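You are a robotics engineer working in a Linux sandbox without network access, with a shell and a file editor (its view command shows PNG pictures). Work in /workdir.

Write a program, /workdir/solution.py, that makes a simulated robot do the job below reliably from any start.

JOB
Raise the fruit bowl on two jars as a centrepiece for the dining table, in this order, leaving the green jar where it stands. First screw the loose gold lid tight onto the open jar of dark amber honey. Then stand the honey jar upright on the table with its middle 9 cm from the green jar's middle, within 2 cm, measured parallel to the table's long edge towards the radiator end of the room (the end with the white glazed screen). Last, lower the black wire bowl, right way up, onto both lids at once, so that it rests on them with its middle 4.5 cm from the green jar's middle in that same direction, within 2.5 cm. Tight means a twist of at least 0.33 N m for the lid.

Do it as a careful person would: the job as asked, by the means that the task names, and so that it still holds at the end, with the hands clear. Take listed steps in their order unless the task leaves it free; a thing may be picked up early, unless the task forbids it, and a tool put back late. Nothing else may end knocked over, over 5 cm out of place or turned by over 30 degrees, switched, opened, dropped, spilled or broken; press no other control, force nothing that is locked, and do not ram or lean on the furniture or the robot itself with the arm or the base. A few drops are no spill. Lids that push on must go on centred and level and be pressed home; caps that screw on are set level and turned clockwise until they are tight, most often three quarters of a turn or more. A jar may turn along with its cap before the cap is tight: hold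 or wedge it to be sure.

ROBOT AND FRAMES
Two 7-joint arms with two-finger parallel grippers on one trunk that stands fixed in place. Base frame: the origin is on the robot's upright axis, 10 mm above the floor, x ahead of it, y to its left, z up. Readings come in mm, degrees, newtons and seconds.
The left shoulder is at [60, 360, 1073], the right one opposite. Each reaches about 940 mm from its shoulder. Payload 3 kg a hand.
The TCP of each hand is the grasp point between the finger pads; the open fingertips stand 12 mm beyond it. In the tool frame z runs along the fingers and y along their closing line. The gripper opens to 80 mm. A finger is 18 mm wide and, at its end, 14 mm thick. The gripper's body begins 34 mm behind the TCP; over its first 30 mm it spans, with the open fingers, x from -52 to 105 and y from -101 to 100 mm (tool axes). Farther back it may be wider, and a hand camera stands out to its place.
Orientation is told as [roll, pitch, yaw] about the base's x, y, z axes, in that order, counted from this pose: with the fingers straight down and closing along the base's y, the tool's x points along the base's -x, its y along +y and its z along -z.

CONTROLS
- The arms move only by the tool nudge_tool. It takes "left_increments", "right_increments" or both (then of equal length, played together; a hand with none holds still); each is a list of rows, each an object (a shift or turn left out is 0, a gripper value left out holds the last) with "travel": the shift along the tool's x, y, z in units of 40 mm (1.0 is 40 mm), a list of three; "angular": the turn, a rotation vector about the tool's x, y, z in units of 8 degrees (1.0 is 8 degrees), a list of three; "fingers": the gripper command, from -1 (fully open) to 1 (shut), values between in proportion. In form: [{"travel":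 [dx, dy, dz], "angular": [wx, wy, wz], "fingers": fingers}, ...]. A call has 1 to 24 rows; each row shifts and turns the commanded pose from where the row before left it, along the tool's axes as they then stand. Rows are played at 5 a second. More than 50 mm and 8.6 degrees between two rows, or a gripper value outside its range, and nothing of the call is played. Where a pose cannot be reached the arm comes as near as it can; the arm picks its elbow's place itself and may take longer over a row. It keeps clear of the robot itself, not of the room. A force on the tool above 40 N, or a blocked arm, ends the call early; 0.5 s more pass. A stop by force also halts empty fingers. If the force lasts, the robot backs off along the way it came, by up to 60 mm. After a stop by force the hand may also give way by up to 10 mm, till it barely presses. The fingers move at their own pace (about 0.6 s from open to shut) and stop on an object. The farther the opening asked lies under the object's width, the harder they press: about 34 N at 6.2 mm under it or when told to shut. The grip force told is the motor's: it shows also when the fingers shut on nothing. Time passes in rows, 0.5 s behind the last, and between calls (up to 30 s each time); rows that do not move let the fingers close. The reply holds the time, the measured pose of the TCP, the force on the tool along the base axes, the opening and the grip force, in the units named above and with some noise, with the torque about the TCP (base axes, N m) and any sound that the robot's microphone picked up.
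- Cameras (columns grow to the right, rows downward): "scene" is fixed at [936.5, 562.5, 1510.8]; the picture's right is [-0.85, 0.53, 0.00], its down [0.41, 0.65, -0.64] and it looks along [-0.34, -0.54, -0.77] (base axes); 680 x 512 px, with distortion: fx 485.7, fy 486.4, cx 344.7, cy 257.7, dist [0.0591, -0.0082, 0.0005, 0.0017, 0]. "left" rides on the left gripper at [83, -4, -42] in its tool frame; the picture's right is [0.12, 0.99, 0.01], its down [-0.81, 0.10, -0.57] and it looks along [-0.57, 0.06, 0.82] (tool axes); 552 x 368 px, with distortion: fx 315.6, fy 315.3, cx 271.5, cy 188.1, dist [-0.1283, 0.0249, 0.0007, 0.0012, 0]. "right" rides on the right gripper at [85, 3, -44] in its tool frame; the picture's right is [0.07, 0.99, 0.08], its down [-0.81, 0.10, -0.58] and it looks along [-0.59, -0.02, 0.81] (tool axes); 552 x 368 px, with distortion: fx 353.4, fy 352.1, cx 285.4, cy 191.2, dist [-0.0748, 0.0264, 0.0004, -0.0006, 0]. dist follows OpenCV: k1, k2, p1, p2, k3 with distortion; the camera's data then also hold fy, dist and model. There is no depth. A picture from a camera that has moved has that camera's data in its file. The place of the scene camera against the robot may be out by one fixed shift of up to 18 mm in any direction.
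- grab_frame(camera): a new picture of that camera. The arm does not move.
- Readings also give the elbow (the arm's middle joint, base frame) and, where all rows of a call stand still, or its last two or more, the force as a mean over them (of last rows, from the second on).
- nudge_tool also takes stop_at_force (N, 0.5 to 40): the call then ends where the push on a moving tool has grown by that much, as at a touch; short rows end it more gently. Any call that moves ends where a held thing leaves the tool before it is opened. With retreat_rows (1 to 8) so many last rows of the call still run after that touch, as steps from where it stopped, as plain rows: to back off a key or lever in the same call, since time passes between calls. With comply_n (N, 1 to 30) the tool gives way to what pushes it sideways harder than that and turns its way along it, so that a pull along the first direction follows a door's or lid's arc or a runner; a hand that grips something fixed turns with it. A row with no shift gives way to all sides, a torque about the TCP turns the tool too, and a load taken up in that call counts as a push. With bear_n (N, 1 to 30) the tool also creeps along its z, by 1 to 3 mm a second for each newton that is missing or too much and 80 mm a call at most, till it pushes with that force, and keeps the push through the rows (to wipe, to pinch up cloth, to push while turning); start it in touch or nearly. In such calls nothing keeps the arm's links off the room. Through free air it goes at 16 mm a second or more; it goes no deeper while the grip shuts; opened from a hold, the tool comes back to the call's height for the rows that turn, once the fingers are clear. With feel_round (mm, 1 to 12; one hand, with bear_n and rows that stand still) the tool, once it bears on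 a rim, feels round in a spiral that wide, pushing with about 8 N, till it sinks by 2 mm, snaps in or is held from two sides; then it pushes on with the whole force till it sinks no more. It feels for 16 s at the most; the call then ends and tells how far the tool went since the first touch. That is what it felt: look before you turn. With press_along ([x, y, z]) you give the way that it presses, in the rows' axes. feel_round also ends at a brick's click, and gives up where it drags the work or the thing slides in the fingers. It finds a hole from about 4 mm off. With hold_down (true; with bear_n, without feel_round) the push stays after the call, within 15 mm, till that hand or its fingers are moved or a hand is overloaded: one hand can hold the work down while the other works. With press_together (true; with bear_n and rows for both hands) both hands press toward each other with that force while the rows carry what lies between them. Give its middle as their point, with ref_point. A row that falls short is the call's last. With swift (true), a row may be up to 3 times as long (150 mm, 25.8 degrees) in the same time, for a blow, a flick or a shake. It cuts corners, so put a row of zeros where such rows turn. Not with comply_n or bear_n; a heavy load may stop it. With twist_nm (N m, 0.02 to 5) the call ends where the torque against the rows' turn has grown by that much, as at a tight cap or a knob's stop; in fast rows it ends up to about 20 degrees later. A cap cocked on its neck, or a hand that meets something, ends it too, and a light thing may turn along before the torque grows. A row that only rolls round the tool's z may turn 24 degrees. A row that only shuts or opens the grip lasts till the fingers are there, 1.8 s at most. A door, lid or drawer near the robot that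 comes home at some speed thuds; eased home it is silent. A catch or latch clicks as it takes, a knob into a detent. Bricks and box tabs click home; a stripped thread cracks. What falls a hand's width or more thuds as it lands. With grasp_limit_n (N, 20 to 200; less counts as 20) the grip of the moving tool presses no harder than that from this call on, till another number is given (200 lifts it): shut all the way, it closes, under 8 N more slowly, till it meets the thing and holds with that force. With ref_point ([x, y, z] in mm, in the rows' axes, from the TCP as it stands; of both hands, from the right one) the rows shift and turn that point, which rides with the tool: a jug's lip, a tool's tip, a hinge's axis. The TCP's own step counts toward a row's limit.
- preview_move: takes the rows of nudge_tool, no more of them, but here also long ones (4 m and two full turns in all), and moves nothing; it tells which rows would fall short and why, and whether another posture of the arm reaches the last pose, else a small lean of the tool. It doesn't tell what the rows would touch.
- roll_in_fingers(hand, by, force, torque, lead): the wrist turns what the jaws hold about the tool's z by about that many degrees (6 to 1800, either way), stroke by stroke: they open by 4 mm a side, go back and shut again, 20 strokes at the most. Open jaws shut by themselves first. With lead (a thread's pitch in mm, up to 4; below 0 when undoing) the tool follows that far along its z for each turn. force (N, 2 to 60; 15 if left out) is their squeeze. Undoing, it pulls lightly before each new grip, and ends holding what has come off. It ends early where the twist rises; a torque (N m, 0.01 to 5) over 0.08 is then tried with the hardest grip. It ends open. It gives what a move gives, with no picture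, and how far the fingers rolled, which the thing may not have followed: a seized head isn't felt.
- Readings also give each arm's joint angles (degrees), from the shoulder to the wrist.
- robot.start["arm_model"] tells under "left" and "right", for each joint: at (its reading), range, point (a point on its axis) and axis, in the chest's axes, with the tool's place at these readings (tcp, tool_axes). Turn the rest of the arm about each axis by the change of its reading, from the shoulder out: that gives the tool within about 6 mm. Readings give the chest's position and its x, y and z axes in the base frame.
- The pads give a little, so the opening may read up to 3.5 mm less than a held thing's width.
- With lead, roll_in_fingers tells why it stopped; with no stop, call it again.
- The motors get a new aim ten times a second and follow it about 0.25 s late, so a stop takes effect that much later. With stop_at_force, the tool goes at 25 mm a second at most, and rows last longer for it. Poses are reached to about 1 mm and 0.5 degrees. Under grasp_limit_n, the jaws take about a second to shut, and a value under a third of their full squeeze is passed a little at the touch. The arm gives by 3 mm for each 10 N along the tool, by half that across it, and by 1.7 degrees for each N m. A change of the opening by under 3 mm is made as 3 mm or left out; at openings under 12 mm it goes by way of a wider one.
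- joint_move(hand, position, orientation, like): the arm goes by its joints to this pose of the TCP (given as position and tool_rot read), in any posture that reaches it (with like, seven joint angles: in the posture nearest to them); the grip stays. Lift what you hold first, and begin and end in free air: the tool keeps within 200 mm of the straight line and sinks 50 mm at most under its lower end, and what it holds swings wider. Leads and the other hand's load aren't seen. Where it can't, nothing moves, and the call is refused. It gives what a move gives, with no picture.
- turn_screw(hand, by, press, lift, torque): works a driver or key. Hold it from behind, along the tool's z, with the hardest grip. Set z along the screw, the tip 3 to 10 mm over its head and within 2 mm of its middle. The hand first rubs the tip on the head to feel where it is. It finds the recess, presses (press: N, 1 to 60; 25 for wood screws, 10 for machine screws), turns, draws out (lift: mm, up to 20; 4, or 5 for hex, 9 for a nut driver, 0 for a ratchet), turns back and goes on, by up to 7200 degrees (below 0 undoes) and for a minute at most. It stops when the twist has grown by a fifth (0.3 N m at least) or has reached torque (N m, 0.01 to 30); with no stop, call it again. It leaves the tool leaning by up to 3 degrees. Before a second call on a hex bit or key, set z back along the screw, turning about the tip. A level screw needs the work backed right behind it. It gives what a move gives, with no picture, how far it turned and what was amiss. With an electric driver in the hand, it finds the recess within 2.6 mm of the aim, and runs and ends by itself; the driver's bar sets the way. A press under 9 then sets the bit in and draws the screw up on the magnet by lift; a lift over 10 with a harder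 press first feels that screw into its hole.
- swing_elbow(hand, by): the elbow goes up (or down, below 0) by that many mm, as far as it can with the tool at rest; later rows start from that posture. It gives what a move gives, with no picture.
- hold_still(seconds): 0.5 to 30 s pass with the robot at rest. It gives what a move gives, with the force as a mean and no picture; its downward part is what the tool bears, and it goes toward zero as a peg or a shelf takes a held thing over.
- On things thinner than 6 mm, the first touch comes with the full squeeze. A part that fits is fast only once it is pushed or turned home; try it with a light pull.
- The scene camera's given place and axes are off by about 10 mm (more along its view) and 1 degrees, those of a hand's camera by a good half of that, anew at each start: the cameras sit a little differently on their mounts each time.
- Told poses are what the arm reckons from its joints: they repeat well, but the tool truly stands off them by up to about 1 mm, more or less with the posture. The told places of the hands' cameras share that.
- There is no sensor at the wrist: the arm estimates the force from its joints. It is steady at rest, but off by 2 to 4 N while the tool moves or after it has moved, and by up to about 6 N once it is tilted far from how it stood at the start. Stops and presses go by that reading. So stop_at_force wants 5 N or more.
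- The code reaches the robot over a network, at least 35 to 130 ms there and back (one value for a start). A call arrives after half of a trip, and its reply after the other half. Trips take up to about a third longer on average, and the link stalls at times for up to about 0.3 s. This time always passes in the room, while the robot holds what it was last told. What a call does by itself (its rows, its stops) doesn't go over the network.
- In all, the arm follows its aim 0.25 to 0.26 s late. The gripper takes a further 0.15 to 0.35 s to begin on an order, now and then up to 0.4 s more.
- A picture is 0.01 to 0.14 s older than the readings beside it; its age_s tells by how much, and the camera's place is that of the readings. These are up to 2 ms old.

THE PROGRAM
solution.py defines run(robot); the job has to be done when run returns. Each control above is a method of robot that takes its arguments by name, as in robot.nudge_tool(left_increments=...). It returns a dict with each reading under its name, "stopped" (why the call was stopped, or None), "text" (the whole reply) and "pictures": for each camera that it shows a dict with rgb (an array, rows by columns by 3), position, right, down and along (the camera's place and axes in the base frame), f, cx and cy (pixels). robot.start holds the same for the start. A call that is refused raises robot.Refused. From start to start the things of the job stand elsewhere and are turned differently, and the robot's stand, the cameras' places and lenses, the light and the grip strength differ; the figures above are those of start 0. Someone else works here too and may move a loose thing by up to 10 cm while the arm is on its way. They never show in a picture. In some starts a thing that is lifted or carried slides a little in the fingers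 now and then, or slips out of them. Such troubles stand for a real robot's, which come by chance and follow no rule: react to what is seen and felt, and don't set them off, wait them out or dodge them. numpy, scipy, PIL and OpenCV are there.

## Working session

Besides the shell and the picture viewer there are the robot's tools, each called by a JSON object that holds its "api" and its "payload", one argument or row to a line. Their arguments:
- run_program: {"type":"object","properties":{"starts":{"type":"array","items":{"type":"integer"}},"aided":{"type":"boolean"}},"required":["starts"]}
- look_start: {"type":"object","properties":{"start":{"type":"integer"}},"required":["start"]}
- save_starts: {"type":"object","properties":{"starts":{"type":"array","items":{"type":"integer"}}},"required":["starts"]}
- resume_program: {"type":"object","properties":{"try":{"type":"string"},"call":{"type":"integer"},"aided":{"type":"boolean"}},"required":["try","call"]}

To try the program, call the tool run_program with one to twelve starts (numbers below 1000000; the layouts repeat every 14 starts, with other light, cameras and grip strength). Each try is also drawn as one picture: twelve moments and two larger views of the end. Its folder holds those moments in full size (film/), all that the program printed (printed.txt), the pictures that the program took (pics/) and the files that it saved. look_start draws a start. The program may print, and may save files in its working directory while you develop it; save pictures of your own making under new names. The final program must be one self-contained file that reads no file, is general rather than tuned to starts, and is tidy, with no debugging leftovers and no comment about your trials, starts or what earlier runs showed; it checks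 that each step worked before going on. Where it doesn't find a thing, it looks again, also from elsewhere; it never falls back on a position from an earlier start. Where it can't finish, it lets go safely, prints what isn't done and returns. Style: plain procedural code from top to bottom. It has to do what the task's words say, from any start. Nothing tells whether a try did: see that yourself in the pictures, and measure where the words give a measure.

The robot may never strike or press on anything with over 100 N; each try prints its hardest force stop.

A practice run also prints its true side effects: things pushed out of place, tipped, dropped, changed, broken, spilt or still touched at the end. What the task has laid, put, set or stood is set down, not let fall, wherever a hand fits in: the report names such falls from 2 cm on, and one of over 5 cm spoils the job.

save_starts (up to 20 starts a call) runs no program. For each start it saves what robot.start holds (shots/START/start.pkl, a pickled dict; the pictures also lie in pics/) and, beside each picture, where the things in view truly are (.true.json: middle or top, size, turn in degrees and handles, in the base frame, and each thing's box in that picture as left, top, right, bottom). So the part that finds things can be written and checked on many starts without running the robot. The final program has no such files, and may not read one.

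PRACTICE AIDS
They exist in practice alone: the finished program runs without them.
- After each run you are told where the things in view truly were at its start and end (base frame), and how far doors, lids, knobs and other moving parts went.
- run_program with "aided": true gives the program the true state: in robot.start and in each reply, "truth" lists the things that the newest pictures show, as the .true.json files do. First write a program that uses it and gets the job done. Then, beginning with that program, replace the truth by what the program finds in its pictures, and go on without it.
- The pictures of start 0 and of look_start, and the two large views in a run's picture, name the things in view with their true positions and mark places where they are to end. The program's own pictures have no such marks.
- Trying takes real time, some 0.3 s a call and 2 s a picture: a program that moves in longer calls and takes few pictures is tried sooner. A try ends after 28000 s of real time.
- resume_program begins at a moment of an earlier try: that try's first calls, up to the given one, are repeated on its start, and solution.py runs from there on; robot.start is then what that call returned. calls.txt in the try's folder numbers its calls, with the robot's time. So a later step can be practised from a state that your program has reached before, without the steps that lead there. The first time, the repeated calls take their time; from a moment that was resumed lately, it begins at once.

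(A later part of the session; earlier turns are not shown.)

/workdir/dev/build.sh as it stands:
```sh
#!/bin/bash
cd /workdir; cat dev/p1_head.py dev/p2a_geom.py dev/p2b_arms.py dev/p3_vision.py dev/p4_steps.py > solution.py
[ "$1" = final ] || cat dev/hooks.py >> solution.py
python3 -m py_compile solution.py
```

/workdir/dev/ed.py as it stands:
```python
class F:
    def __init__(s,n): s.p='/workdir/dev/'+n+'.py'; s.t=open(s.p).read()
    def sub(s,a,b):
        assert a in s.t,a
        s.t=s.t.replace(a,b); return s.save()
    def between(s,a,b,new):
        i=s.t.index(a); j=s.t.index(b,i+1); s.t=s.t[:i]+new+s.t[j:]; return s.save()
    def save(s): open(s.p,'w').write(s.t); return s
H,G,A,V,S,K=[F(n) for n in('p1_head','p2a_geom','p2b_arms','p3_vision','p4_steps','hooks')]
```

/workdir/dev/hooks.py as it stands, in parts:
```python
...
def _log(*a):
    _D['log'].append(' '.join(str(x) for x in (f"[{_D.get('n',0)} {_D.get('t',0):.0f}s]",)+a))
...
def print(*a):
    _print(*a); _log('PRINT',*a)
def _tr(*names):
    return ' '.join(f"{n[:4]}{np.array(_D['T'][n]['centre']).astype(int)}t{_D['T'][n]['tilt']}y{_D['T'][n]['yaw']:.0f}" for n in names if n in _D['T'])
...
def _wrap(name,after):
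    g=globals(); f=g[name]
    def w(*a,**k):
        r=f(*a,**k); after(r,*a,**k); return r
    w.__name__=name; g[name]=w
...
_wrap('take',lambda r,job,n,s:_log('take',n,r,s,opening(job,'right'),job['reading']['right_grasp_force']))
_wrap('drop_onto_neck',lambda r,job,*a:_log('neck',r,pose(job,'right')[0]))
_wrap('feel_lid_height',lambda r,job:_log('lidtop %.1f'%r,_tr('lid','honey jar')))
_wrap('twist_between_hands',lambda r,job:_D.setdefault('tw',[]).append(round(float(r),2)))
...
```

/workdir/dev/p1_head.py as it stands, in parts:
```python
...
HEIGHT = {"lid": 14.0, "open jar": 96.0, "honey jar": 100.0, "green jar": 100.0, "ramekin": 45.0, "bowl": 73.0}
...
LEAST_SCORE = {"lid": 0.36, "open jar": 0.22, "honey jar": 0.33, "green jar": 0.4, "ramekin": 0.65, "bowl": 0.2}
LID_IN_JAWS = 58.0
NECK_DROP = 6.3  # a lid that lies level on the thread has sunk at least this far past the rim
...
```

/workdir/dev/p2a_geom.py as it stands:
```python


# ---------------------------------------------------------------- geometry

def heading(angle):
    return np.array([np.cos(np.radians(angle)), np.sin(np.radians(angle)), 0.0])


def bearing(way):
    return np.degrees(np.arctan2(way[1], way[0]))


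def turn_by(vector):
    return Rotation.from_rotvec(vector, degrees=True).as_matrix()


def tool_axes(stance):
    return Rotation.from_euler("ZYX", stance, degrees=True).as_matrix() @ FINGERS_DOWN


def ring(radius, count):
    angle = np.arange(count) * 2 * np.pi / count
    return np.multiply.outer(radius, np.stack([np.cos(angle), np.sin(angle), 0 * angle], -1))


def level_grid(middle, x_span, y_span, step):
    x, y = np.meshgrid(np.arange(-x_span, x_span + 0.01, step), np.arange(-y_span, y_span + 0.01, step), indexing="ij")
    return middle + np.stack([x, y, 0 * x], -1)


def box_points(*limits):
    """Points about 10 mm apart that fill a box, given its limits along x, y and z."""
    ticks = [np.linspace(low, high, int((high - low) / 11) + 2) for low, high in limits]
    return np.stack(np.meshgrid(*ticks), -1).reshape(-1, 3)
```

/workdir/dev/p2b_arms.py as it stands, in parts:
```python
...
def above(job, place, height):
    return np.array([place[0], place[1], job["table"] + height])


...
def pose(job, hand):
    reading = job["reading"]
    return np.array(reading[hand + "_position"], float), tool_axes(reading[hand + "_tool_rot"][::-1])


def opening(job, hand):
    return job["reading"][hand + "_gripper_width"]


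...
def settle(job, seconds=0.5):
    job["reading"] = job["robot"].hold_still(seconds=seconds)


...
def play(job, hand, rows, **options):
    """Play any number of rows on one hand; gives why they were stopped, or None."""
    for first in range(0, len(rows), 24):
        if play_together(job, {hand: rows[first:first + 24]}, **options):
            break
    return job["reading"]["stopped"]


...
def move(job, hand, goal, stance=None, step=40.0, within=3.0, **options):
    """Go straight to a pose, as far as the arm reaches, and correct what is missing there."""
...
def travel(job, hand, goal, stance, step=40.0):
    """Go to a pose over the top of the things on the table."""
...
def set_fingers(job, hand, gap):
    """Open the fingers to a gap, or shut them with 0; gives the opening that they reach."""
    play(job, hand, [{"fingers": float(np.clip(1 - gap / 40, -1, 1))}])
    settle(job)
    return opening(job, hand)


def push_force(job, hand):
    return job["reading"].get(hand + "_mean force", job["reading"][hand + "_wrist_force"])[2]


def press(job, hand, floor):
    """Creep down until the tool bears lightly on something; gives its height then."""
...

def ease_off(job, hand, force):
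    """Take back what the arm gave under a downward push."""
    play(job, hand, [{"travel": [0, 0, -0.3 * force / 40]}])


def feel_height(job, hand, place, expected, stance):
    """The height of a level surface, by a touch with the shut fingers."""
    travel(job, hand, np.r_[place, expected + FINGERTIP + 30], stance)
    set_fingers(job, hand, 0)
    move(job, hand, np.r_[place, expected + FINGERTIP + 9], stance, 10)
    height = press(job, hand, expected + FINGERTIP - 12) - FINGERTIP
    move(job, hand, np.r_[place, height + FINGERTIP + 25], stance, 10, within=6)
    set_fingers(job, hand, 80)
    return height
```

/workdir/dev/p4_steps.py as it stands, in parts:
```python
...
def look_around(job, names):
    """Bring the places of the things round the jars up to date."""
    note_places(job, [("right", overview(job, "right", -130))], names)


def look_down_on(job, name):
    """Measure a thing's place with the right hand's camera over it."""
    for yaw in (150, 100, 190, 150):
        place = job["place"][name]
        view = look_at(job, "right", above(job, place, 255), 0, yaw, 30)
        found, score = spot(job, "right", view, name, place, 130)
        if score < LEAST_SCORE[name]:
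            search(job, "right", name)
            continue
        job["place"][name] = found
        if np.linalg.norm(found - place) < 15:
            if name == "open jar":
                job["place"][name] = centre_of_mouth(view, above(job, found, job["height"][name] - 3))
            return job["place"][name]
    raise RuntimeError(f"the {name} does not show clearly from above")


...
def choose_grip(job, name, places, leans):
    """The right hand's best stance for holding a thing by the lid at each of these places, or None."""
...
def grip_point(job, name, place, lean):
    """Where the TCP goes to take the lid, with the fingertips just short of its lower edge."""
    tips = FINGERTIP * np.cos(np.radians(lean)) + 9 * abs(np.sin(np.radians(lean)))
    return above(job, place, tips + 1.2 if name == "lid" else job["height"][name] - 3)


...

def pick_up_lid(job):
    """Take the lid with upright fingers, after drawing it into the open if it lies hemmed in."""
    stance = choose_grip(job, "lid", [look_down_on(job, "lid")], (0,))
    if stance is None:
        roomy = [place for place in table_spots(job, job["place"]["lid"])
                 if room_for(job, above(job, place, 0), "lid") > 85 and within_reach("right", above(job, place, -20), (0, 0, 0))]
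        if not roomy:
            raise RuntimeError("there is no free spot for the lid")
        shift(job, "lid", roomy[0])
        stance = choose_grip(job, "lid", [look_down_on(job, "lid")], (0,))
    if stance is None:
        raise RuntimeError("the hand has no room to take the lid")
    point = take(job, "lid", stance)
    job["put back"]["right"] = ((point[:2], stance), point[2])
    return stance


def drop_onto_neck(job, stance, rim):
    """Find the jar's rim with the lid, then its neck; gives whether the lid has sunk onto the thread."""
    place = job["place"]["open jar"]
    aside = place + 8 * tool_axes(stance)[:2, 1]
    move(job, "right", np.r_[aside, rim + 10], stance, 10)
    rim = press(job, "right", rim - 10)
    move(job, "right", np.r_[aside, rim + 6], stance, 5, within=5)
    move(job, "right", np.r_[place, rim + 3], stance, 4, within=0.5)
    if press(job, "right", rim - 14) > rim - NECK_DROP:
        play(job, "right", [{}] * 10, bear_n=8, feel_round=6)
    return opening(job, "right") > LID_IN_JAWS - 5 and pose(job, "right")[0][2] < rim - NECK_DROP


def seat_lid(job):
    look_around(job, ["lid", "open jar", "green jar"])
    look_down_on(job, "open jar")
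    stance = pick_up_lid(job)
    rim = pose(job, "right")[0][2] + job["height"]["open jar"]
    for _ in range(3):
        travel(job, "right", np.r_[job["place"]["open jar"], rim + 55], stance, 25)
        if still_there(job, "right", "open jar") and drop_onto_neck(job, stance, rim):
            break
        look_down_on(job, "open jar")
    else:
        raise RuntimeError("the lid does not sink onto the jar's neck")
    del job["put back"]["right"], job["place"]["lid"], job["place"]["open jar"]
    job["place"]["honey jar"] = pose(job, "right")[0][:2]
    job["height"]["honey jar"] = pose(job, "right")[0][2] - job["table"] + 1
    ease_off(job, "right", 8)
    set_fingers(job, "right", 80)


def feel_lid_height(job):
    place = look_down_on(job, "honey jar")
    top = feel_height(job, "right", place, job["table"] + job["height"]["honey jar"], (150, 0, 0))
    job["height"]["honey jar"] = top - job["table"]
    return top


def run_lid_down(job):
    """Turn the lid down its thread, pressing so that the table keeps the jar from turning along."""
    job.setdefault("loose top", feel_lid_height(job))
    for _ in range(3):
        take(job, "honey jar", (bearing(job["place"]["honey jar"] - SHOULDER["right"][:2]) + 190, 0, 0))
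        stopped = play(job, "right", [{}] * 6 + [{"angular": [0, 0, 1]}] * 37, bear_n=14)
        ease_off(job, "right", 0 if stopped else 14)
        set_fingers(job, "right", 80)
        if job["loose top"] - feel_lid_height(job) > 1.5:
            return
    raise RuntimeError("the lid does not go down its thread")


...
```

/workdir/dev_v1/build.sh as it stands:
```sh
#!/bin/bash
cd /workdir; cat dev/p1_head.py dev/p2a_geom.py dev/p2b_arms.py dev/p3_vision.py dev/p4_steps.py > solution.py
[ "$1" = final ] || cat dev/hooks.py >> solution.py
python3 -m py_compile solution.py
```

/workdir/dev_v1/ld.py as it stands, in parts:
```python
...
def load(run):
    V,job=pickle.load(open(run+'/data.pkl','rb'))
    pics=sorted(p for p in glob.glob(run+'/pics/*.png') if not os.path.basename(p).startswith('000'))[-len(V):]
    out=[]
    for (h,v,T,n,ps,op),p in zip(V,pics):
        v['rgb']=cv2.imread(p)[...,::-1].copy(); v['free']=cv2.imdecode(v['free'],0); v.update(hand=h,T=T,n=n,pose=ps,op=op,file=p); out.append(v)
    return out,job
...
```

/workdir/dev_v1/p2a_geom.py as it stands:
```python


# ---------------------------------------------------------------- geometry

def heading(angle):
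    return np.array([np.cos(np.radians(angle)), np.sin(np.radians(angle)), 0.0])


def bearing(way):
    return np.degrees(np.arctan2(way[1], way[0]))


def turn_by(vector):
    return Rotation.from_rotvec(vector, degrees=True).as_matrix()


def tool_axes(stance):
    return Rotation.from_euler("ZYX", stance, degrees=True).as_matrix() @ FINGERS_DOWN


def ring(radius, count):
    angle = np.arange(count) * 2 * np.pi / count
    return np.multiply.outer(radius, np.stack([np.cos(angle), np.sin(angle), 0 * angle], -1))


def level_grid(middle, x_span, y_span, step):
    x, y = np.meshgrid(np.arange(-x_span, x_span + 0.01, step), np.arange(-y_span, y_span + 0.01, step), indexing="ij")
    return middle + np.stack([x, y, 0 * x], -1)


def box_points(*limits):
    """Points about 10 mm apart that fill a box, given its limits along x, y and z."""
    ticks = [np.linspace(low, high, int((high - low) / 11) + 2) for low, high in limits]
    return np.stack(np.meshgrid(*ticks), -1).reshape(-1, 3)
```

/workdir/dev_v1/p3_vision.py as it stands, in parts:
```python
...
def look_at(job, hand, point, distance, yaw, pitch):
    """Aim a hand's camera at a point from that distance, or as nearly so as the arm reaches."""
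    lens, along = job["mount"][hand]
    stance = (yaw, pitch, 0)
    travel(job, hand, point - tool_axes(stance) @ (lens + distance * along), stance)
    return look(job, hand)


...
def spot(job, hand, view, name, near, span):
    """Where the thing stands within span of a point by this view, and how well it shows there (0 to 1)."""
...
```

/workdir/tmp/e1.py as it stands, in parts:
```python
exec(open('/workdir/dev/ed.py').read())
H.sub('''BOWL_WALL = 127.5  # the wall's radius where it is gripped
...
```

```bash
cd /workdir && cat > solution.py <<'EOF'
import numpy as np
def show(tag,r):
    T={t['name']:t for t in r.get('truth') or []}
    print(tag,r['time'],r['right_position'],r['right_tool_rot'],'w',r['right_gripper_width'],'F',r['right_wrist_force'],[(n,T[n]['centre'],T[n]['tilt'],T[n]['yaw']) for n in('lid','honey jar') if n in T],r.get('stopped'))
def run(robot):
    show('start',robot.start)
    print([t for t in robot.start['truth'] if t['name'] in('lid','honey jar')])
    show('ease',robot.nudge_tool(right_increments=[{"travel":[0,0,-2.4/40]}]))
    show('open',robot.nudge_tool(right_increments=[{"fingers":-1.0}]))
    show('hold',robot.hold_still(seconds=0.5))
EOF
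```

```text
(no output)
```

{"api": "resume_program", "payload": {
  "try": "027_start53",
  "call": 94,
  "aided": true
}}

```text
start 53: the program ran to its end; ended at 147 s after 3 calls; force stops 0; side effects: honey jar/cap on the floor; picture: runs/028_start53/film.png
truly, at the start (base frame, mm): honey jar middle [640.0, -131.0, 774.0], turned -173.0 degrees; dining table top [694.0, 92.0, 726.0], turned -175.0 degrees; wire fruit bowl middle [764.0, 239.0, 762.0], turned 179.0 degrees; lid middle [728.0, -176.0, 733.0], turned -175.0 degrees
truly, at the end (base frame, mm): honey jar middle [643.0, -130.0, 774.0], turned -172.0 degrees; dining table top [694.0, 92.0, 726.0], turned -175.0 degrees; wire fruit bowl middle [764.0, 239.0, 762.0], turned 179.0 degrees; jar of pesto middle [806.0, -3.0, 776.0], turned -175.0 degrees; ramekin middle [816.0, -428.0, 748.0], turned -121.0 degrees
start 143.7 [640.8, -132.5, 827.4] [-0.9, -0.2, 119.6] w 58.9 F [0.1, 1.4, 0.1] [('lid', [640.0, -133.0, 821.0], 0, -175.0), ('honey jar', [640.0, -133.0, 774.0], 0, -173.0)] stopped in row 10 (right hand): it sank and bears again, or is held from two sides; the commanded pose is now the measured one
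[{'name': 'honey jar', 'centre': [640.0, -133.0, 774.0], 'size': [70.0, 70.0, 96.0], 'yaw': -173.0, 'tilt': 0, 'foot_top_z': [726.0, 822.0]}, {'name': 'lid', 'centre': [640.0, -133.0, 821.0], 'size': [60.0, 59.0, 14.0], 'yaw': -175.0, 'tilt': 0, 'foot_top_z': [814.0, 828.0]}]
ease 144.5 [640.4, -132.8, 827.4] [-0.9, -0.3, 119.6] w 58.9 F [0.4, 1.0, -6.0] [('lid', [640.0, -133.0, 821.0], 0, -175.0), ('honey jar', [640.0, -133.0, 774.0], 0, -173.0)] None
open 145.7 [640.8, -132.5, 829.6] [-1.0, -0.2, 119.6] w 79.7 F [0.8, 0.1, -1.5] [('lid', [537.0, 15.0, 757.0], 161, -159.0), ('honey jar', [642.0, -129.0, 774.0], 0, -172.0)] None
hold 146.8 [640.8, -132.5, 829.6] [-1.0, -0.2, 119.6] w 79.7 F [0.7, 0.1, -1.4] [('honey jar', [643.0, -130.0, 774.0], 0, -172.0)] None
```

```bash
cd /workdir && sed -i '/show(.ease/d; /print(\[t for/d' solution.py && cat solution.py | tail -4
```

```text
def run(robot):
    show('start',robot.start)
    show('open',robot.nudge_tool(right_increments=[{"fingers":-1.0}]))
    show('hold',robot.hold_still(seconds=0.5))
```

{"api": "resume_program", "payload": {
  "try": "027_start53",
  "call": 94,
  "aided": true
}}

```text
start 53: the program ran to its end; ended at 146 s after 2 calls; force stops 0; side effects: none; picture: runs/029_start53/film.png
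truly, at the start (base frame, mm): honey jar middle [640.0, -131.0, 774.0], turned -173.0 degrees; dining table top [694.0, 92.0, 726.0], turned -175.0 degrees; wire fruit bowl middle [764.0, 239.0, 762.0], turned 179.0 degrees; lid middle [728.0, -176.0, 733.0], turned -175.0 degrees
truly, at the end (base frame, mm): honey jar middle [640.0, -133.0, 774.0], turned -173.0 degrees; dining table top [694.0, 92.0, 726.0], turned -175.0 degrees; wire fruit bowl middle [764.0, 239.0, 762.0], turned 179.0 degrees; lid middle [640.0, -133.0, 821.0], turned -175.0 degrees; jar of pesto middle [806.0, -3.0, 776.0], turned -175.0 degrees; ramekin middle [816.0, -428.0, 748.0], turned -121.0 degrees
start 143.7 [640.8, -132.5, 827.4] [-0.9, -0.2, 119.6] w 58.9 F [0.1, 1.4, 0.1] [('lid', [640.0, -133.0, 821.0], 0, -175.0), ('honey jar', [640.0, -133.0, 774.0], 0, -173.0)] stopped in row 10 (right hand): it sank and bears again, or is held from two sides; the commanded pose is now the measured one
open 144.9 [640.8, -132.5, 827.3] [-0.9, -0.3, 120.1] w 79.7 F [0.2, 1.1, -1.4] [('lid', [640.0, -133.0, 821.0], 0, -175.0), ('honey jar', [640.0, -133.0, 774.0], 0, -173.0)] None
hold 146.0 [640.8, -132.5, 827.4] [-0.9, -0.3, 120.1] w 79.7 F [0.2, 1.1, -1.4] [('lid', [640.0, -133.0, 821.0], 0, -175.0), ('honey jar', [640.0, -133.0, 774.0], 0, -173.0)] None
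```

```bash
cd /workdir && python3 - <<'EOF'
s=open('solution.py').read()
s=s[:s.index("    show('open'")]+'''    for k in range(4): show('lift',robot.nudge_tool(right_increments=[{"travel":[0,0,-3/40]}]))
    show('hold',robot.hold_still(seconds=1.5))
    for k in range(4): show('press',robot.nudge_tool(right_increments=[{}]*4,bear_n=8))
    show('turn',robot.nudge_tool(right_increments=[{"angular":[0,0,1]}]*8,bear_n=8))
    show('open',robot.nudge_tool(right_increments=[{"fingers":-1.0}]))
    show('hold',robot.hold_still(seconds=0.5))
'''
open('solution.py','w').write(s)
EOF
```

```text
(no output)
```

{"api": "resume_program", "payload": {
  "try": "027_start53",
  "call": 94,
  "aided": true
}}

```text
start 53: the program ran to its end; ended at 160 s after 12 calls; force stops 0; side effects: none; picture: runs/030_start53/film.png
truly, at the start (base frame, mm): honey jar middle [640.0, -131.0, 774.0], turned -173.0 degrees; dining table top [694.0, 92.0, 726.0], turned -175.0 degrees; wire fruit bowl middle [764.0, 239.0, 762.0], turned 179.0 degrees; lid middle [728.0, -176.0, 733.0], turned -175.0 degrees
truly, at the end (base frame, mm): honey jar middle [641.0, -133.0, 774.0], turned -180.0 degrees; dining table top [694.0, 92.0, 726.0], turned -175.0 degrees; wire fruit bowl middle [764.0, 239.0, 762.0], turned 179.0 degrees; lid middle [641.0, -133.0, 821.0], turned 122.0 degrees; jar of pesto middle [806.0, -3.0, 776.0], turned -175.0 degrees; ramekin middle [816.0, -428.0, 748.0], turned -121.0 degrees
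start 143.7 [640.8, -132.5, 827.4] [-0.9, -0.2, 119.6] w 58.9 F [0.1, 1.4, 0.1] [('lid', [640.0, -133.0, 821.0], 0, -175.0), ('honey jar', [640.0, -133.0, 774.0], 0, -173.0)] stopped in row 10 (right hand): it sank and bears again, or is held from two sides; the commanded pose is now the measured one
lift 144.5 [641.0, -132.5, 829.9] [-1.0, -0.2, 119.6] w 58.9 F [0.8, 0.3, -2.0] [('lid', [640.0, -133.0, 824.0], 0, -175.0), ('honey jar', [640.0, -133.0, 774.0], 0, -173.0)] None
lift 145.3 [640.7, -132.4, 833.3] [-0.9, -0.2, 119.6] w 58.9 F [1.5, 0.0, -1.9] [('lid', [640.0, -133.0, 827.0], 0, -175.0), ('honey jar', [640.0, -133.0, 774.0], 0, -173.0)] None
lift 146.1 [640.5, -132.4, 836.5] [-0.9, -0.2, 119.6] w 58.9 F [1.4, 0.8, -2.3] [('lid', [640.0, -133.0, 830.0], 0, -175.0), ('honey jar', [640.0, -133.0, 774.0], 0, -173.0)] None
lift 146.9 [640.7, -132.5, 839.0] [-0.9, -0.2, 119.6] w 58.9 F [1.5, 0.6, -1.9] [('lid', [640.0, -133.0, 833.0], 0, -175.0), ('honey jar', [640.0, -133.0, 774.0], 0, -173.0)] None
hold 149.0 [640.7, -132.5, 839.0] [-0.9, -0.2, 119.6] w 58.9 F [1.5, 0.6, -1.9] [('lid', [640.0, -133.0, 833.0], 0, -175.0), ('honey jar', [640.0, -133.0, 774.0], 0, -173.0)] None
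press 150.4 [640.9, -132.5, 827.2] [-0.9, -0.2, 119.6] w 58.9 F [-2.4, -0.9, 8.0] [('lid', [640.0, -133.0, 821.0], 0, -175.0), ('honey jar', [640.0, -133.0, 774.0], 0, -173.0)] None
press 151.8 [641.0, -132.5, 827.2] [-0.7, -0.2, 119.6] w 58.9 F [-2.9, -1.5, 9.0] [('lid', [640.0, -133.0, 821.0], 0, -175.0), ('honey jar', [640.0, -133.0, 774.0], 0, -173.0)] None
press 153.2 [641.0, -132.5, 827.2] [-0.6, -0.2, 119.6] w 58.9 F [-2.2, 0.0, 7.7] [('lid', [640.0, -133.0, 821.0], 0, -175.0), ('honey jar', [640.0, -133.0, 774.0], 0, -173.0)] None
press 154.6 [641.0, -132.5, 827.2] [-0.6, -0.2, 119.6] w 58.9 F [-3.0, -1.2, 8.9] [('lid', [640.0, -133.0, 821.0], 0, -175.0), ('honey jar', [640.0, -133.0, 774.0], 0, -173.0)] None
turn 156.8 [641.8, -132.4, 826.3] [-0.5, -1.3, 56.1] w 58.9 F [0.5, -1.3, 5.9] [('lid', [641.0, -133.0, 821.0], 0, 122.0), ('honey jar', [641.0, -133.0, 774.0], 0, -180.0)] None
open 158.4 [641.7, -132.4, 826.3] [-0.4, -1.3, 56.2] w 79.7 F [0.3, -0.4, -1.3] [('lid', [641.0, -133.0, 821.0], 0, 122.0), ('honey jar', [641.0, -133.0, 774.0], 0, -180.0)] None
hold 159.5 [641.7, -132.4, 826.3] [-0.4, -1.3, 56.2] w 79.7 F [0.3, -0.5, -1.2] [('lid', [641.0, -133.0, 821.0], 0, 122.0), ('honey jar', [641.0, -133.0, 774.0], 0, -180.0)] None
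```

```bash
cd /workdir && cat > tmp/moved.py <<'EOF'
import glob,pickle,re,numpy as np,collections,sys
D=collections.defaultdict(list)
for run in sorted(glob.glob(sys.argv[1])):
    try: V,job=pickle.load(open(run+'/data.pkl','rb'))
    except Exception: continue
    if len(V)<18: continue
    s=int(run.split('start')[1]); T=V[17][2]
    for n,t in T.items(): D[(s%14,n)].append((s,np.array(t.get('centre',t.get('top')))[:2]))
for k,v in sorted(D.items()):
    m=np.median([p for s,p in v],axis=0)
    for s,p in v:
        if np.linalg.norm(p-m)>4: print(k,s,p,m)
EOF
python3 tmp/moved.py 'runs/02[01267]_*'
python3 - <<'EOF'
exec(open('/workdir/dev/ed.py').read())
A.between('def ease_off','def feel_height','''def ease_off(job, hand):
    """Take back most of what the arm gave under a downward push, but never so much that it pulls."""
    settle(job)
    play(job, hand, [{"travel": [0, 0, -0.3 * max(push_force(job, hand) - 4, 0) / 40]}])


''')
S.sub('''    ease_off(job, "right", 8)
    set_fingers(job, "right", 80)
''','''    turn_lid(job, 40, 8)


def turn_lid(job, angle, force):
    """Turn the lid clockwise and let go, pressing so that the table keeps the jar from turning along."""
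    play(job, "right", [{}] * 6 + [{"angular": [0, 0, 1]}] * (angle // 8), bear_n=force)
    ease_off(job, "right")
    set_fingers(job, "right", 80)
''')
S.sub('''    """Turn the lid down its thread, pressing so that the table keeps the jar from turning along."""
''','')
S.sub('''        stopped = play(job, "right", [{}] * 6 + [{"angular": [0, 0, 1]}] * 37, bear_n=14)
        ease_off(job, "right", 0 if stopped else 14)
        set_fingers(job, "right", 80)
        if job["loose top"] - feel_lid_height(job) > 1.5:''','''        turn_lid(job, 256, 14)
        if job["loose top"] - feel_lid_height(job) > 1.2:''')
EOF
sed -n '/^def seat_lid/,/^def twist_plan/p' dev/p4_steps.py; sed -n '/STEP tighten/,/STEP stand/p' runs/027_start51/log.txt | grep -v "spot " | cut -c1-200
```

```text
(2, 'spotted candle') 2 [999. 386.] [1104. -220.]
(3, 'amber candlestick') 3 [1005. -407.] [993. 209.]
(3, 'spotted candle') 3 [1005. -407.] [993. 209.]
(4, 'amber candlestick') 18 [1006.  335.] [1041. -280.]
(4, 'spotted candle') 4 [1041. -280.] [1006.  335.]
(5, 'amber candlestick') 5 [1008.  324.] [1082. -288.]
(5, 'spotted candle') 5 [1008.  324.] [1082. -288.]
(7, 'amber candlestick') 35 [1058. -186.] [951. 421.]
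(7, 'spotted candle') 35 [1058. -186.] [951. 421.]
(8, 'amber candlestick') 8 [1029.  277.] [1033. -339.]
(8, 'spotted candle') 8 [1029.  277.] [1033. -339.]
(9, 'amber candlestick') 9 [1107. -227.] [1069.    78.5]
(9, 'amber candlestick') 9 [1107. -227.] [1069.    78.5]
(9, 'amber candlestick') 37 [1031.  384.] [1069.    78.5]
(9, 'amber candlestick') 51 [1031.  384.] [1069.    78.5]
(9, 'spotted candle') 9 [1107. -227.] [1069.    78.5]
(9, 'spotted candle') 9 [1107. -227.] [1069.    78.5]
(9, 'spotted candle') 37 [1031.  384.] [1069.    78.5]
(9, 'spotted candle') 51 [1031.  384.] [1069.    78.5]
(12, 'amber candlestick') 12 [1032.  280.] [1034.   -28.5]
(12, 'amber candlestick') 40 [1036. -337.] [1034.   -28.5]
(12, 'spotted candle') 12 [1032.  280.] [1034.   -28.5]
(12, 'spotted candle') 40 [1036. -337.] [1034.   -28.5]
(13, 'amber candlestick') 41 [1066. -295.] [1017.  318.]
def seat_lid(job):
    look_around(job, ["lid", "open jar", "green jar"])
    look_down_on(job, "open jar")
    stance = pick_up_lid(job)
    rim = pose(job, "right")[0][2] + job["height"]["open jar"]
    for _ in range(3):
        travel(job, "right", np.r_[job["place"]["open jar"], rim + 55], stance, 25)
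        if still_there(job, "right", "open jar") and drop_onto_neck(job, stance, rim):
            break
        look_down_on(job, "open jar")
    else:
        raise RuntimeError("the lid does not sink onto the jar's neck")
    del job["put back"]["right"], job["place"]["lid"], job["place"]["open jar"]
    job["place"]["honey jar"] = pose(job, "right")[0][:2]
    job["height"]["honey jar"] = pose(job, "right")[0][2] - job["table"] + 1
    turn_lid(job, 40, 8)


def turn_lid(job, angle, force):
    """Turn the lid clockwise and let go, pressing so that the table keeps the jar from turning along."""
    play(job, "right", [{}] * 6 + [{"angular": [0, 0, 1]}] * (angle // 8), bear_n=force)
    ease_off(job, "right")
    set_fingers(job, "right", 80)


def feel_lid_height(job):
    place = look_down_on(job, "honey jar")
    top = feel_height(job, "right", place, job["table"] + job["height"]["honey jar"], (150, 0, 0))
    job["height"]["honey jar"] = top - job["table"]
    return top


def run_lid_down(job):
    job.setdefault("loose top", feel_lid_height(job))
    for _ in range(3):
        take(job, "honey jar", (bearing(job["place"]["honey jar"] - SHOULDER["right"][:2]) + 190, 0, 0))
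        turn_lid(job, 256, 14)
        if job["loose top"] - feel_lid_height(job) > 1.2:
            return
    raise RuntimeError("the lid does not go down its thread")


def twist_plan(job, place):
[137 197s] STEP tighten_lid
[152 219s] take honey jar [685.7 -62.2 836.7] (150, 0, 0) 58.1 33.8
[153 220s]   mv nudge_tool hone[685 -62 799]t1y-128
[153 220s]   mv nudge_tool lid[685 -62 843]t1y-111
[154 222s]   mv nudge_tool hone[679 -79 799]t0y-129
[154 222s]   mv nudge_tool lid[679 -79 844]t0y-111
[155 223s]   mv nudge_tool hone[ 666 -105  792]t11y-130
[155 223s]   mv nudge_tool lid[ 661 -112  835]t11y-112
[155 223s]   >> nudge_tool ['stopped in row 3 (right hand): the held thing left the tool; the commanded pose is now the measured one']
[155 223s] PRINT tighten_lid: stopped in row 3 (right hand): the held thing left the tool; the commanded pose is now the measured one
[156 224s]   mv hold_still hone[ 667 -103  788]t0y-131
[156 224s]   mv hold_still lid[ 667 -103  832]t0y-113
[242 334s] stroke 0.82 [174.7 -35.    0. ] [0.04, 0.24, 0.34, 0.37, 0.41, 0.38, 0.41, 0.36, 0.42, 0.52, 0.6, 0.44, 0.63, 0.66, 0.64, 0.86] lid[ 667 -103  832]t0y-135 hone[ 667 -103  788]t0y-132
[250 355s] PRINT The lid is tight: it took a twist of about 0.8 N m.
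[250 355s] STEP stand_honey_jar
```

```bash
cd /workdir && cat > tmp/e2.py <<'EOF'
exec(open('/workdir/dev/ed.py').read())
S.sub('''    return above(job, place, tips + 1.2 if name == "lid" else job["height"][name] - 3)''',
'''    return above(job, place, job["height"][name] + (tips + 1.2 - HEIGHT["lid"] if name == "lid" else -3))''')
S.sub('''def seat_lid(job):
    look_around(job, ["lid", "open jar", "green jar"])
    look_down_on(job, "open jar")
    stance = pick_up_lid(job)
    rim = pose(job, "right")[0][2] + job["height"]["open jar"]
''','''def find_lid(job):
    """Measure where the open jar and the lid are; a lid that has slipped from the fingers may lie on the jar."""
    jar = job["place"]["open jar"]
    job["height"]["lid"] = HEIGHT["open jar"] + 10
    place, score = spot(job, "right", view_over(job, jar, 150), "lid", jar, 30)
    if score > LEAST_SCORE["lid"]:
        job["place"]["lid"] = place
    else:
        job["height"]["lid"] = HEIGHT["lid"]
        look_around(job, ["lid", "open jar", "green jar"])
        look_down_on(job, "open jar")
    feel_top(job, "lid")


def seat_lid(job):
    find_lid(job)
    stance = pick_up_lid(job)
    rim = job["table"] + HEIGHT["open jar"] + HEIGHT["lid"] - 1
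''')
S.between('def feel_lid_height','def run_lid_down','')
S.sub('''def pick_up_lid(job):''','''def feel_top(job, name):
    """Measure a thing's place by the camera and the height of its middle by touch; gives that height."""
    expected = job["table"] + job["height"][name]
    job["height"][name] = feel_height(job, "right", look_down_on(job, name), expected, (150, 0, 0)) - job["table"]
    return job["height"][name]


def pick_up_lid(job):''')
S.sub('feel_lid_height(job)','feel_top(job, "honey jar")')
S.sub('''def look_down_on(job, name):''','''def view_over(job, place, yaw):
    return look_at(job, "right", above(job, place, 255), 0, yaw, 30)


def look_down_on(job, name):''')
S.sub('''        view = look_at(job, "right", above(job, place, 255), 0, yaw, 30)
''','''        view = view_over(job, place, yaw)
''')
K.sub("_wrap('feel_lid_height',lambda r,job:_log('lidtop %.1f'%r,","_wrap('feel_top',lambda r,job,n:_log(('lidtop' if n!='lid' else 'loose')+' %.1f'%(r+job['table']),")
EOF
cp -r dev dev_v2 && python3 tmp/e2.py && dev/build.sh && echo ok
```

```text
ok
```

```bash
cd /workdir && cat > dev/inj_lid.py <<'EOF'

# ==== test: drop the lid on purpose ====
_rng=np.random.default_rng(int(_tm.time()*1000)%100000)
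_I={'left':8,'rows':None}
def _arm(r,job):
    if _I['left']>0: _I['left']-=1; _I['rows']=int(_rng.integers(1,19))
_wrap('pick_up_lid',_arm)
_pt=play_together
def play_together(job,rows,**o):
    if _I['rows'] is not None and 'right' in rows and 'travel' in rows['right'][0]:
        R=rows['right']; k=_I['rows']
        if k<len(R):
            _I['rows']=None
            R=[dict(x) for x in R[:k+3]]+[{}]*max(0,k+3-len(R))
            R[k]['fingers']=1-62/40
            _pt(job,{'right':R}); p=pose(job,'right')[0]; _pt(job,{'right':[{'fingers':1.0}]}); settle(job,1.5)
            _log('INJECT',k,len(rows['right']),p,_tr('lid','honey jar'),opening(job,'right'))
            job['reading']['stopped']='the held thing left the tool'
            return job['reading']['stopped']
        _I['rows']-=len(R)
    return _pt(job,rows,**o)
_att2=attempt
def attempt(job,step):
    if step.__name__=='tighten_lid': return False
    return _att2(job,step) or (step.__name__=='seat_lid' and _I['left']<3 and _att2(job,step))
print=lambda *a:_log('PRINT',*a)
EOF
dev/build.sh && cat dev/inj_lid.py >> solution.py
```

```text
(no output)
```

{"api": "run_program", "payload": {
  "starts": [54,55,56,57],
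  "aided": true
}}

```text
start 54: the program ran to its end; ended at 436 s after 326 calls; force stops 0; side effects: none; picture: runs/031_start54/film.png
truly, at the start (base frame, mm): honey jar middle [571.0, -208.0, 775.0], turned 65.0 degrees; dining table top [689.0, 22.0, 727.0], turned 177.0 degrees; wire fruit bowl middle [662.0, 199.0, 763.0], turned 87.0 degrees; jar of pesto middle [789.0, -19.0, 777.0], turned 177.0 degrees; lid middle [685.0, -249.0, 734.0], turned 177.0 degrees; ramekin middle [644.0, -499.0, 749.0], turned -170.0 degrees
truly, at the end (base frame, mm): honey jar middle [589.0, -177.0, 775.0], turned 77.0 degrees; dining table top [689.0, 22.0, 727.0], turned 177.0 degrees; wire fruit bowl middle [662.0, 199.0, 763.0], turned 87.0 degrees; lid middle [682.0, -295.0, 734.0], turned 124.0 degrees; ramekin middle [644.0, -499.0, 749.0], turned -170.0 degrees; jar of pesto middle [789.0, -19.0, 777.0], turned 177.0 degrees; spotted candle middle [1036.0, -336.0, 871.0], turned 177.0 degrees; amber candlestick middle [1036.0, -336.0, 757.0], turned 177.0 degrees; daisy vase middle [1100.0, -234.0, 845.0], turned 177.0 degrees

start 55: the program ran to its end; ended at 472 s after 329 calls; force stops 0; side effects: honey jar/cap on the floor; picture: runs/031_start55/film.png
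truly, at the start (base frame, mm): honey jar middle [654.0, -65.0, 782.0], turned -96.0 degrees; dining table top [693.0, 36.0, 734.0], turned -179.0 degrees; wire fruit bowl middle [747.0, 422.0, 771.0], turned 140.0 degrees; jar of pesto middle [750.0, 110.0, 784.0], turned -179.0 degrees; lid middle [710.0, -234.0, 741.0], turned -179.0 degrees
truly, at the end (base frame, mm): honey jar middle [654.0, -65.0, 782.0], turned -96.0 degrees; dining table top [693.0, 36.0, 734.0], turned -179.0 degrees; wire fruit bowl middle [747.0, 422.0, 771.0], turned 140.0 degrees; jar of pesto middle [750.0, 110.0, 784.0], turned -179.0 degrees

start 56: the program ran to its end; ended at 446 s after 318 calls; force stops 0; side effects: honey jar/cap on the floor; picture: runs/031_start56/film.png
truly, at the start (base frame, mm): honey jar middle [660.0, -70.0, 773.0], turned 165.0 degrees; dining table top [665.0, 36.0, 725.0], turned -175.0 degrees; wire fruit bowl middle [660.0, 212.0, 762.0], turned -73.0 degrees; lid middle [698.0, -232.0, 732.0], turned -175.0 degrees; jar of pesto middle [728.0, 28.0, 775.0], turned -175.0 degrees
truly, at the end (base frame, mm): honey jar middle [660.0, -70.0, 773.0], turned 165.0 degrees; dining table top [665.0, 36.0, 725.0], turned -175.0 degrees; wire fruit bowl middle [660.0, 212.0, 762.0], turned -73.0 degrees; jar of pesto middle [728.0, 28.0, 775.0], turned -175.0 degrees

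start 57: the program ran to its end; ended at 459 s after 339 calls; force stops 0; side effects: none; picture: runs/031_start57/film.png
truly, at the start (base frame, mm): honey jar middle [627.0, -80.0, 782.0], turned -3.0 degrees; dining table top [708.0, 71.0, 734.0], turned -173.0 degrees; wire fruit bowl middle [651.0, 412.0, 770.0], turned -172.0 degrees; lid middle [749.0, -196.0, 741.0], turned -173.0 degrees; ramekin middle [733.0, -464.0, 756.0], turned 169.0 degrees; jar of pesto middle [793.0, -35.0, 784.0], turned -173.0 degrees
truly, at the end (base frame, mm): honey jar middle [627.0, -80.0, 782.0], turned -3.0 degrees; dining table top [708.0, 71.0, 734.0], turned -173.0 degrees; wire fruit bowl middle [651.0, 412.0, 770.0], turned -172.0 degrees; lid middle [812.0, -296.0, 741.0], turned -122.0 degrees; ramekin middle [733.0, -464.0, 756.0], turned 169.0 degrees; jar of pesto middle [793.0, -35.0, 784.0], turned -173.0 degrees; spotted candle middle [1110.0, -224.0, 879.0], turned -173.0 degrees; amber candlestick middle [1110.0, -224.0, 764.0], turned -173.0 degrees; daisy vase middle [1156.0, -113.0, 857.0], turned -173.0 degrees
```

```bash
cd /workdir && for r in runs/031_*; do echo == $r; grep "INJECT\|PRINT\|loose\|neck" $r/log.txt | cut -c1-160 | grep -v "held thing left"; done
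```

```text
== runs/031_start54
[83 122s] loose 741.0 lid[ 686 -249  734]t0y177 hone[ 571 -208  775]t0y65
[106 150s] INJECT 0 3 [ 572.  -208.   838.9] lid[ 570 -210  803]t83y159 hone[ 588 -177  775]t0y74 13.2
[144 203s] loose 729.8 lid[ 680 -295  734]t180y124 hone[ 589 -177  775]t0y77
[154 214s] PRINT seat_lid: stopped in row 6 (right hand): the force on the tool changed by as much as was asked; the commanded pose now lies on the row's line, 
[185 256s] loose 729.8 lid[ 680 -295  734]t180y124 hone[ 589 -177  775]t0y77
[195 267s] PRINT seat_lid: stopped in row 6 (right hand): the force on the tool changed by as much as was asked; the commanded pose now lies on the row's line, 
[226 309s] loose 729.8 lid[ 681 -295  734]t180y124 hone[ 589 -177  775]t0y77
[236 320s] PRINT seat_lid: stopped in row 6 (right hand): the force on the tool changed by as much as was asked; the commanded pose now lies on the row's line, 
[267 362s] loose 729.9 lid[ 681 -295  734]t180y124 hone[ 589 -177  775]t0y77
[277 373s] PRINT seat_lid: stopped in row 6 (right hand): the force on the tool changed by as much as was asked; the commanded pose now lies on the row's line, 
[308 416s] loose 729.8 lid[ 682 -295  734]t180y124 hone[ 589 -177  775]t0y77
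[318 426s] PRINT seat_lid: stopped in row 5 (right hand): the force on the tool changed by as much as was asked; the commanded pose now lies on the row's line, 
[326 436s] PRINT Not done: screwing the lid tight; standing the honey jar by the green jar; resting the bowl on both lids.
== runs/031_start55
[83 134s] loose 748.4 lid[ 710 -234  741]t0y-179 hone[654 -65 782]t0y-96
[100 156s] INJECT 3 5 [ 710.2 -234.1  866.3] lid[ 710 -233  741]t0y-179 hone[654 -65 782]t0y-96 0.0
[130 199s] loose 748.3 lid[ 710 -233  741]t0y-179 hone[654 -65 782]t0y-96
[148 222s] INJECT 1 8 [ 681.7 -148.8  881.8] lid[ 691 -176  741]t0y180 hone[654 -65 782]t0y-96 0.0
[178 265s] loose 748.3 lid[ 691 -176  741]t0y180 hone[654 -65 782]t0y-96
[198 291s] INJECT 3 5 [647.5 -70.9 853.1] lid[653 -65 889]t0y-176 hone[654 -65 782]t0y-96 0.0
[239 346s] PRINT seat_lid: the lid is nowhere to be seen
[280 404s] PRINT seat_lid: the lid is nowhere to be seen
[321 464s] PRINT seat_lid: the lid is nowhere to be seen
[329 472s] PRINT Not done: screwing the lid tight; standing the honey jar by the green jar; resting the bowl on both lids.
== runs/031_start56
[84 132s] loose 739.4 lid[ 698 -232  732]t0y-175 hone[660 -70 773]t0y165
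[105 158s] INJECT 3 5 [655.7 -77.4 844. ] lid[659 -71 884]t0y-175 hone[660 -70 773]t0y165 0.0
[146 211s] PRINT seat_lid: the lid is nowhere to be seen
[187 267s] PRINT seat_lid: the lid is nowhere to be seen
[228 325s] PRINT seat_lid: the lid is nowhere to be seen
[269 381s] PRINT seat_lid: the lid is nowhere to be seen
[310 438s] PRINT seat_lid: the lid is nowhere to be seen
[318 446s] PRINT Not done: screwing the lid tight; standing the honey jar by the green jar; resting the bowl on both lids.
== runs/031_start57
[83 124s] loose 748.0 lid[ 750 -196  741]t0y-173 hone[627 -80 782]t0y-3
[102 146s] INJECT 1 5 [ 748.7 -196.5  842.6] lid[ 749 -197  741]t0y-173 hone[627 -80 782]t0y-3 0.0
[132 187s] loose 747.9 lid[ 749 -197  741]t0y-173 hone[627 -80 782]t0y-3
[149 208s] INJECT 4 5 [ 747.9 -196.6  866.9] lid[ 749 -196  741]t0y-173 hone[627 -80 782]t0y-3 0.0
[179 249s] loose 748.0 lid[ 750 -196  741]t0y-173 hone[627 -80 782]t0y-3
[197 272s] INJECT 5 7 [626.2 -79.6 897.4] lid[ 872 -299  741]t180y-122 hone[627 -80 782]t0y-3 0.0
[227 314s] loose 748.0 lid[ 873 -298  741]t180y-122 hone[627 -80 782]t0y-3
[235 322s] PRINT seat_lid: the lid is no longer where it was
[266 366s] loose 748.0 lid[ 874 -298  741]t180y-122 hone[627 -80 782]t0y-3
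[274 374s] PRINT seat_lid: the lid is no longer where it was
[304 417s] loose 748.0 lid[ 875 -298  741]t180y-122 hone[627 -80 782]t0y-3
[331 450s] PRINT seat_lid: the lid is no longer where it was
[339 459s] PRINT Not done: screwing the lid tight; standing the honey jar by the green jar; resting the bowl on both lids.
```

```bash
cd /workdir && cat > tmp/e3.py <<'EOF'
exec(open('/workdir/dev/ed.py').read())
S.between('def drop_onto_neck','def find_lid','''def lower_onto_neck(job, stance):
    """Bring the lid low over the jar, find the rim with it and let it sink onto the thread."""
    place, rim = job["place"]["open jar"], job["table"] + HEIGHT["open jar"] + HEIGHT["lid"] - 1
    short = place + 70 * heading(bearing(job["place"]["lid"] - place))[:2]
    aside = place + 8 * tool_axes(stance)[:2, 1]
    travel(job, "right", np.r_[short, rim + 10], stance, 25)
    move(job, "right", np.r_[aside, rim + 9], stance, 12)
    rim = press(job, "right", rim - 10)
    move(job, "right", np.r_[aside, rim + 6], stance, 5, within=5)
    move(job, "right", np.r_[place, rim + 3], stance, 4, within=0.5)
    if press(job, "right", rim - 14) > rim - NECK_DROP:
        play(job, "right", [{}] * 10, bear_n=8, feel_round=6)
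    if opening(job, "right") < LID_IN_JAWS - 5 or pose(job, "right")[0][2] > rim - NECK_DROP:
        raise RuntimeError("the lid does not sink onto the jar's neck")


''')
S.between('''    rim = job["table"] + HEIGHT["open jar"] + HEIGHT["lid"] - 1
    for _ in range(3):''','''    del job["put back"]["right"], job["place"]["lid"]''','''    lower_onto_neck(job, stance)
''')
S.sub('''    stance = pick_up_lid(job)
    lower_onto_neck(job, stance)
''','''    lower_onto_neck(job, pick_up_lid(job))
''')
S.sub('''    feel_top(job, "lid")
''','''    if feel_top(job, "lid") < HEIGHT["lid"] / 2:
        raise RuntimeError("the lid lies upside down")
''')
S.sub('''    stance = choose_grip(job, "lid", [look_down_on(job, "lid")], (0,))
    if stance is None:
        roomy''','''    stance = choose_grip(job, "lid", [job["place"]["lid"]], (0,))
    if stance is None:
        roomy''')
K.sub("_wrap('drop_onto_neck'","_wrap('lower_onto_neck'")
EOF
python3 tmp/e3.py && dev/build.sh && sed -n '/step 1: the lid/,/^def twist_plan/p' dev/p4_steps.py; grep -h -A8 "loose" runs/031_start5[67]/log.txt | grep "loose\|spot\|take" | head -12 | cut -c1-150
```

```text
# ---------------------------------------------------------------- step 1: the lid

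def feel_table(job):
    hands = {stance: hand_points(stance, 0) for stance in ((150, 0, 0), (90, 0, 0), (30, 0, 0))}
    for place in table_spots(job, job["place"]["lid"]):
        point = above(job, place, FINGERTIP)
        for stance, hand in hands.items():
            if within_reach("right", point, stance) and room_for(job, point + hand, None) > 20:
                job["table"] = feel_height(job, "right", place, job["table"], stance)
                return
    raise RuntimeError("there is no free spot to feel the table on")


def feel_top(job, name):
    """Measure a thing's place by the camera and the height of its middle by touch; gives that height."""
    expected = job["table"] + job["height"][name]
    job["height"][name] = feel_height(job, "right", look_down_on(job, name), expected, (150, 0, 0)) - job["table"]
    return job["height"][name]


def pick_up_lid(job):
    """Take the lid with upright fingers, after drawing it into the open if it lies hemmed in."""
    stance = choose_grip(job, "lid", [job["place"]["lid"]], (0,))
    if stance is None:
        roomy = [place for place in table_spots(job, job["place"]["lid"])
                 if room_for(job, above(job, place, 0), "lid") > 85 and within_reach("right", above(job, place, -20), (0, 0, 0))]
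        if not roomy:
            raise RuntimeError("there is no free spot for the lid")
        shift(job, "lid", roomy[0])
        stance = choose_grip(job, "lid", [look_down_on(job, "lid")], (0,))
    if stance is None:
        raise RuntimeError("the hand has no room to take the lid")
    point = take(job, "lid", stance)
    job["put back"]["right"] = ((point[:2], stance), point[2])
    return stance


def lower_onto_neck(job, stance):
    """Bring the lid low over the jar, find the rim with it and let it sink onto the thread."""
    place, rim = job["place"]["open jar"], job["table"] + HEIGHT["open jar"] + HEIGHT["lid"] - 1
    short = place + 70 * heading(bearing(job["place"]["lid"] - place))[:2]
    aside = place + 8 * tool_axes(stance)[:2, 1]
    travel(job, "right", np.r_[short, rim + 10], stance, 25)
    move(job, "right", np.r_[aside, rim + 9], stance, 12)
    rim = press(job, "right", rim - 10)
    move(job, "right", np.r_[aside, rim + 6], stance, 5, within=5)
    move(job, "right", np.r_[place, rim + 3], stance, 4, within=0.5)
    if press(job, "right", rim - 14) > rim - NECK_DROP:
        play(job, "right", [{}] * 10, bear_n=8, feel_round=6)
    if opening(job, "right") < LID_IN_JAWS - 5 or pose(job, "right")[0][2] > rim - NECK_DROP:
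        raise RuntimeError("the lid does not sink onto the jar's neck")


def find_lid(job):
    """Measure where the open jar and the lid are; a lid that has slipped from the fingers may lie on the jar."""
    jar = job["place"]["open jar"]
    job["height"]["lid"] = HEIGHT["open jar"] + 10
    place, score = spot(job, "right", view_over(job, jar, 150), "lid", jar, 30)
    if score > LEAST_SCORE["lid"]:
        job["place"]["lid"] = place
    else:
        job["height"]["lid"] = HEIGHT["lid"]
        look_around(job, ["lid", "open jar", "green jar"])
        look_down_on(job, "open jar")
    if feel_top(job, "lid") < HEIGHT["lid"] / 2:
        raise RuntimeError("the lid lies upside down")


def seat_lid(job):
    find_lid(job)
    lower_onto_neck(job, pick_up_lid(job))
    del job["put back"]["right"], job["place"]["lid"], job["place"]["open jar"]
    job["place"]["honey jar"] = pose(job, "right")[0][:2]
    job["height"]["honey jar"] = pose(job, "right")[0][2] - job["table"] + 1
    turn_lid(job, 40, 8)


def turn_lid(job, angle, force):
    """Turn the lid clockwise and let go, pressing so that the table keeps the jar from turning along."""
    play(job, "right", [{}] * 6 + [{"angular": [0, 0, 1]}] * (angle // 8), bear_n=force)
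    ease_off(job, "right")
    set_fingers(job, "right", 80)


def run_lid_down(job):
    job.setdefault("loose top", feel_top(job, "honey jar"))
    for _ in range(3):
        take(job, "honey jar", (bearing(job["place"]["honey jar"] - SHOULDER["right"][:2]) + 190, 0, 0))
        turn_lid(job, 256, 14)
        if job["loose top"] - feel_top(job, "honey jar") > 1.2:
            return
    raise RuntimeError("the lid does not go down its thread")


def twist_plan(job, place):
[84 132s] loose 739.4 lid[ 698 -232  732]t0y-175 hone[660 -70 773]t0y165
[88 136s] spot right v19 lid [ 698.8 -232.5] 0.69 err [ 0.8 -0.5]
[92 140s] spot right v20 lid [ 699.  -232.5] 0.54 err [ 1.  -0.5]
[98 148s] take lid [ 698.8 -232.5  738.6] (150, 0, 0) 58.8 20.9
[102 152s] spot right v21 open jar [657.7 -69.8] 0.46 err [-2.3  0.2]
[83 124s] loose 748.0 lid[ 750 -196  741]t0y-173 hone[627 -80 782]t0y-3
[87 128s] spot right v19 lid [ 748.8 -195.8] 0.78 err [-1.2  0.2]
[91 132s] spot right v20 lid [ 750.5 -195.3] 0.44 err [0.5 0.7]
[99 141s] take lid [ 748.8 -195.8  747.2] (160, 0, 0) 57.8 20.1
[113 158s] spot right v21 lid [ 594.1 -111.9] 0.00 err [-154.9   85.1]
[116 164s] spot right v22 lid [ 746.2 -195.8] 0.63 err [-2.8  1.2]
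[116 164s] spot right v22 open jar [624.  -79.3] 0.46 err [-3.   0.7]
```

```bash
cd /workdir && cat > tmp/e4.py <<'EOF'
exec(open('/workdir/dev/ed.py').read())
S.sub('''    if feel_top(job, "lid") < HEIGHT["lid"] / 2:
        raise RuntimeError("the lid lies upside down")
''','''        look_down_on(job, "lid")
''')
S.sub('''        job["place"]["lid"] = place
    else:''','''        job["place"]["lid"] = place
        feel_top(job, "lid")
    else:''')
i=S.t.index('def find_lid'); j=S.t.index('def seat_lid'); f=S.t[i:j]; S.t=S.t[:i]+S.t[j:]
S.sub('def pick_up_lid',f+'def pick_up_lid')
i=S.t.index('def turn_lid'); j=S.t.index('def run_lid_down'); f=S.t[i:j]; S.t=S.t[:i]+S.t[j:]
S.sub('def seat_lid',f+'def seat_lid')
EOF
python3 tmp/e4.py && dev/build.sh && sed -i 's/_rng.integers(1,19)/_rng.integers(8,21)/' dev/inj_lid.py && cat dev/inj_lid.py >> solution.py
```

```text
(no output)
```

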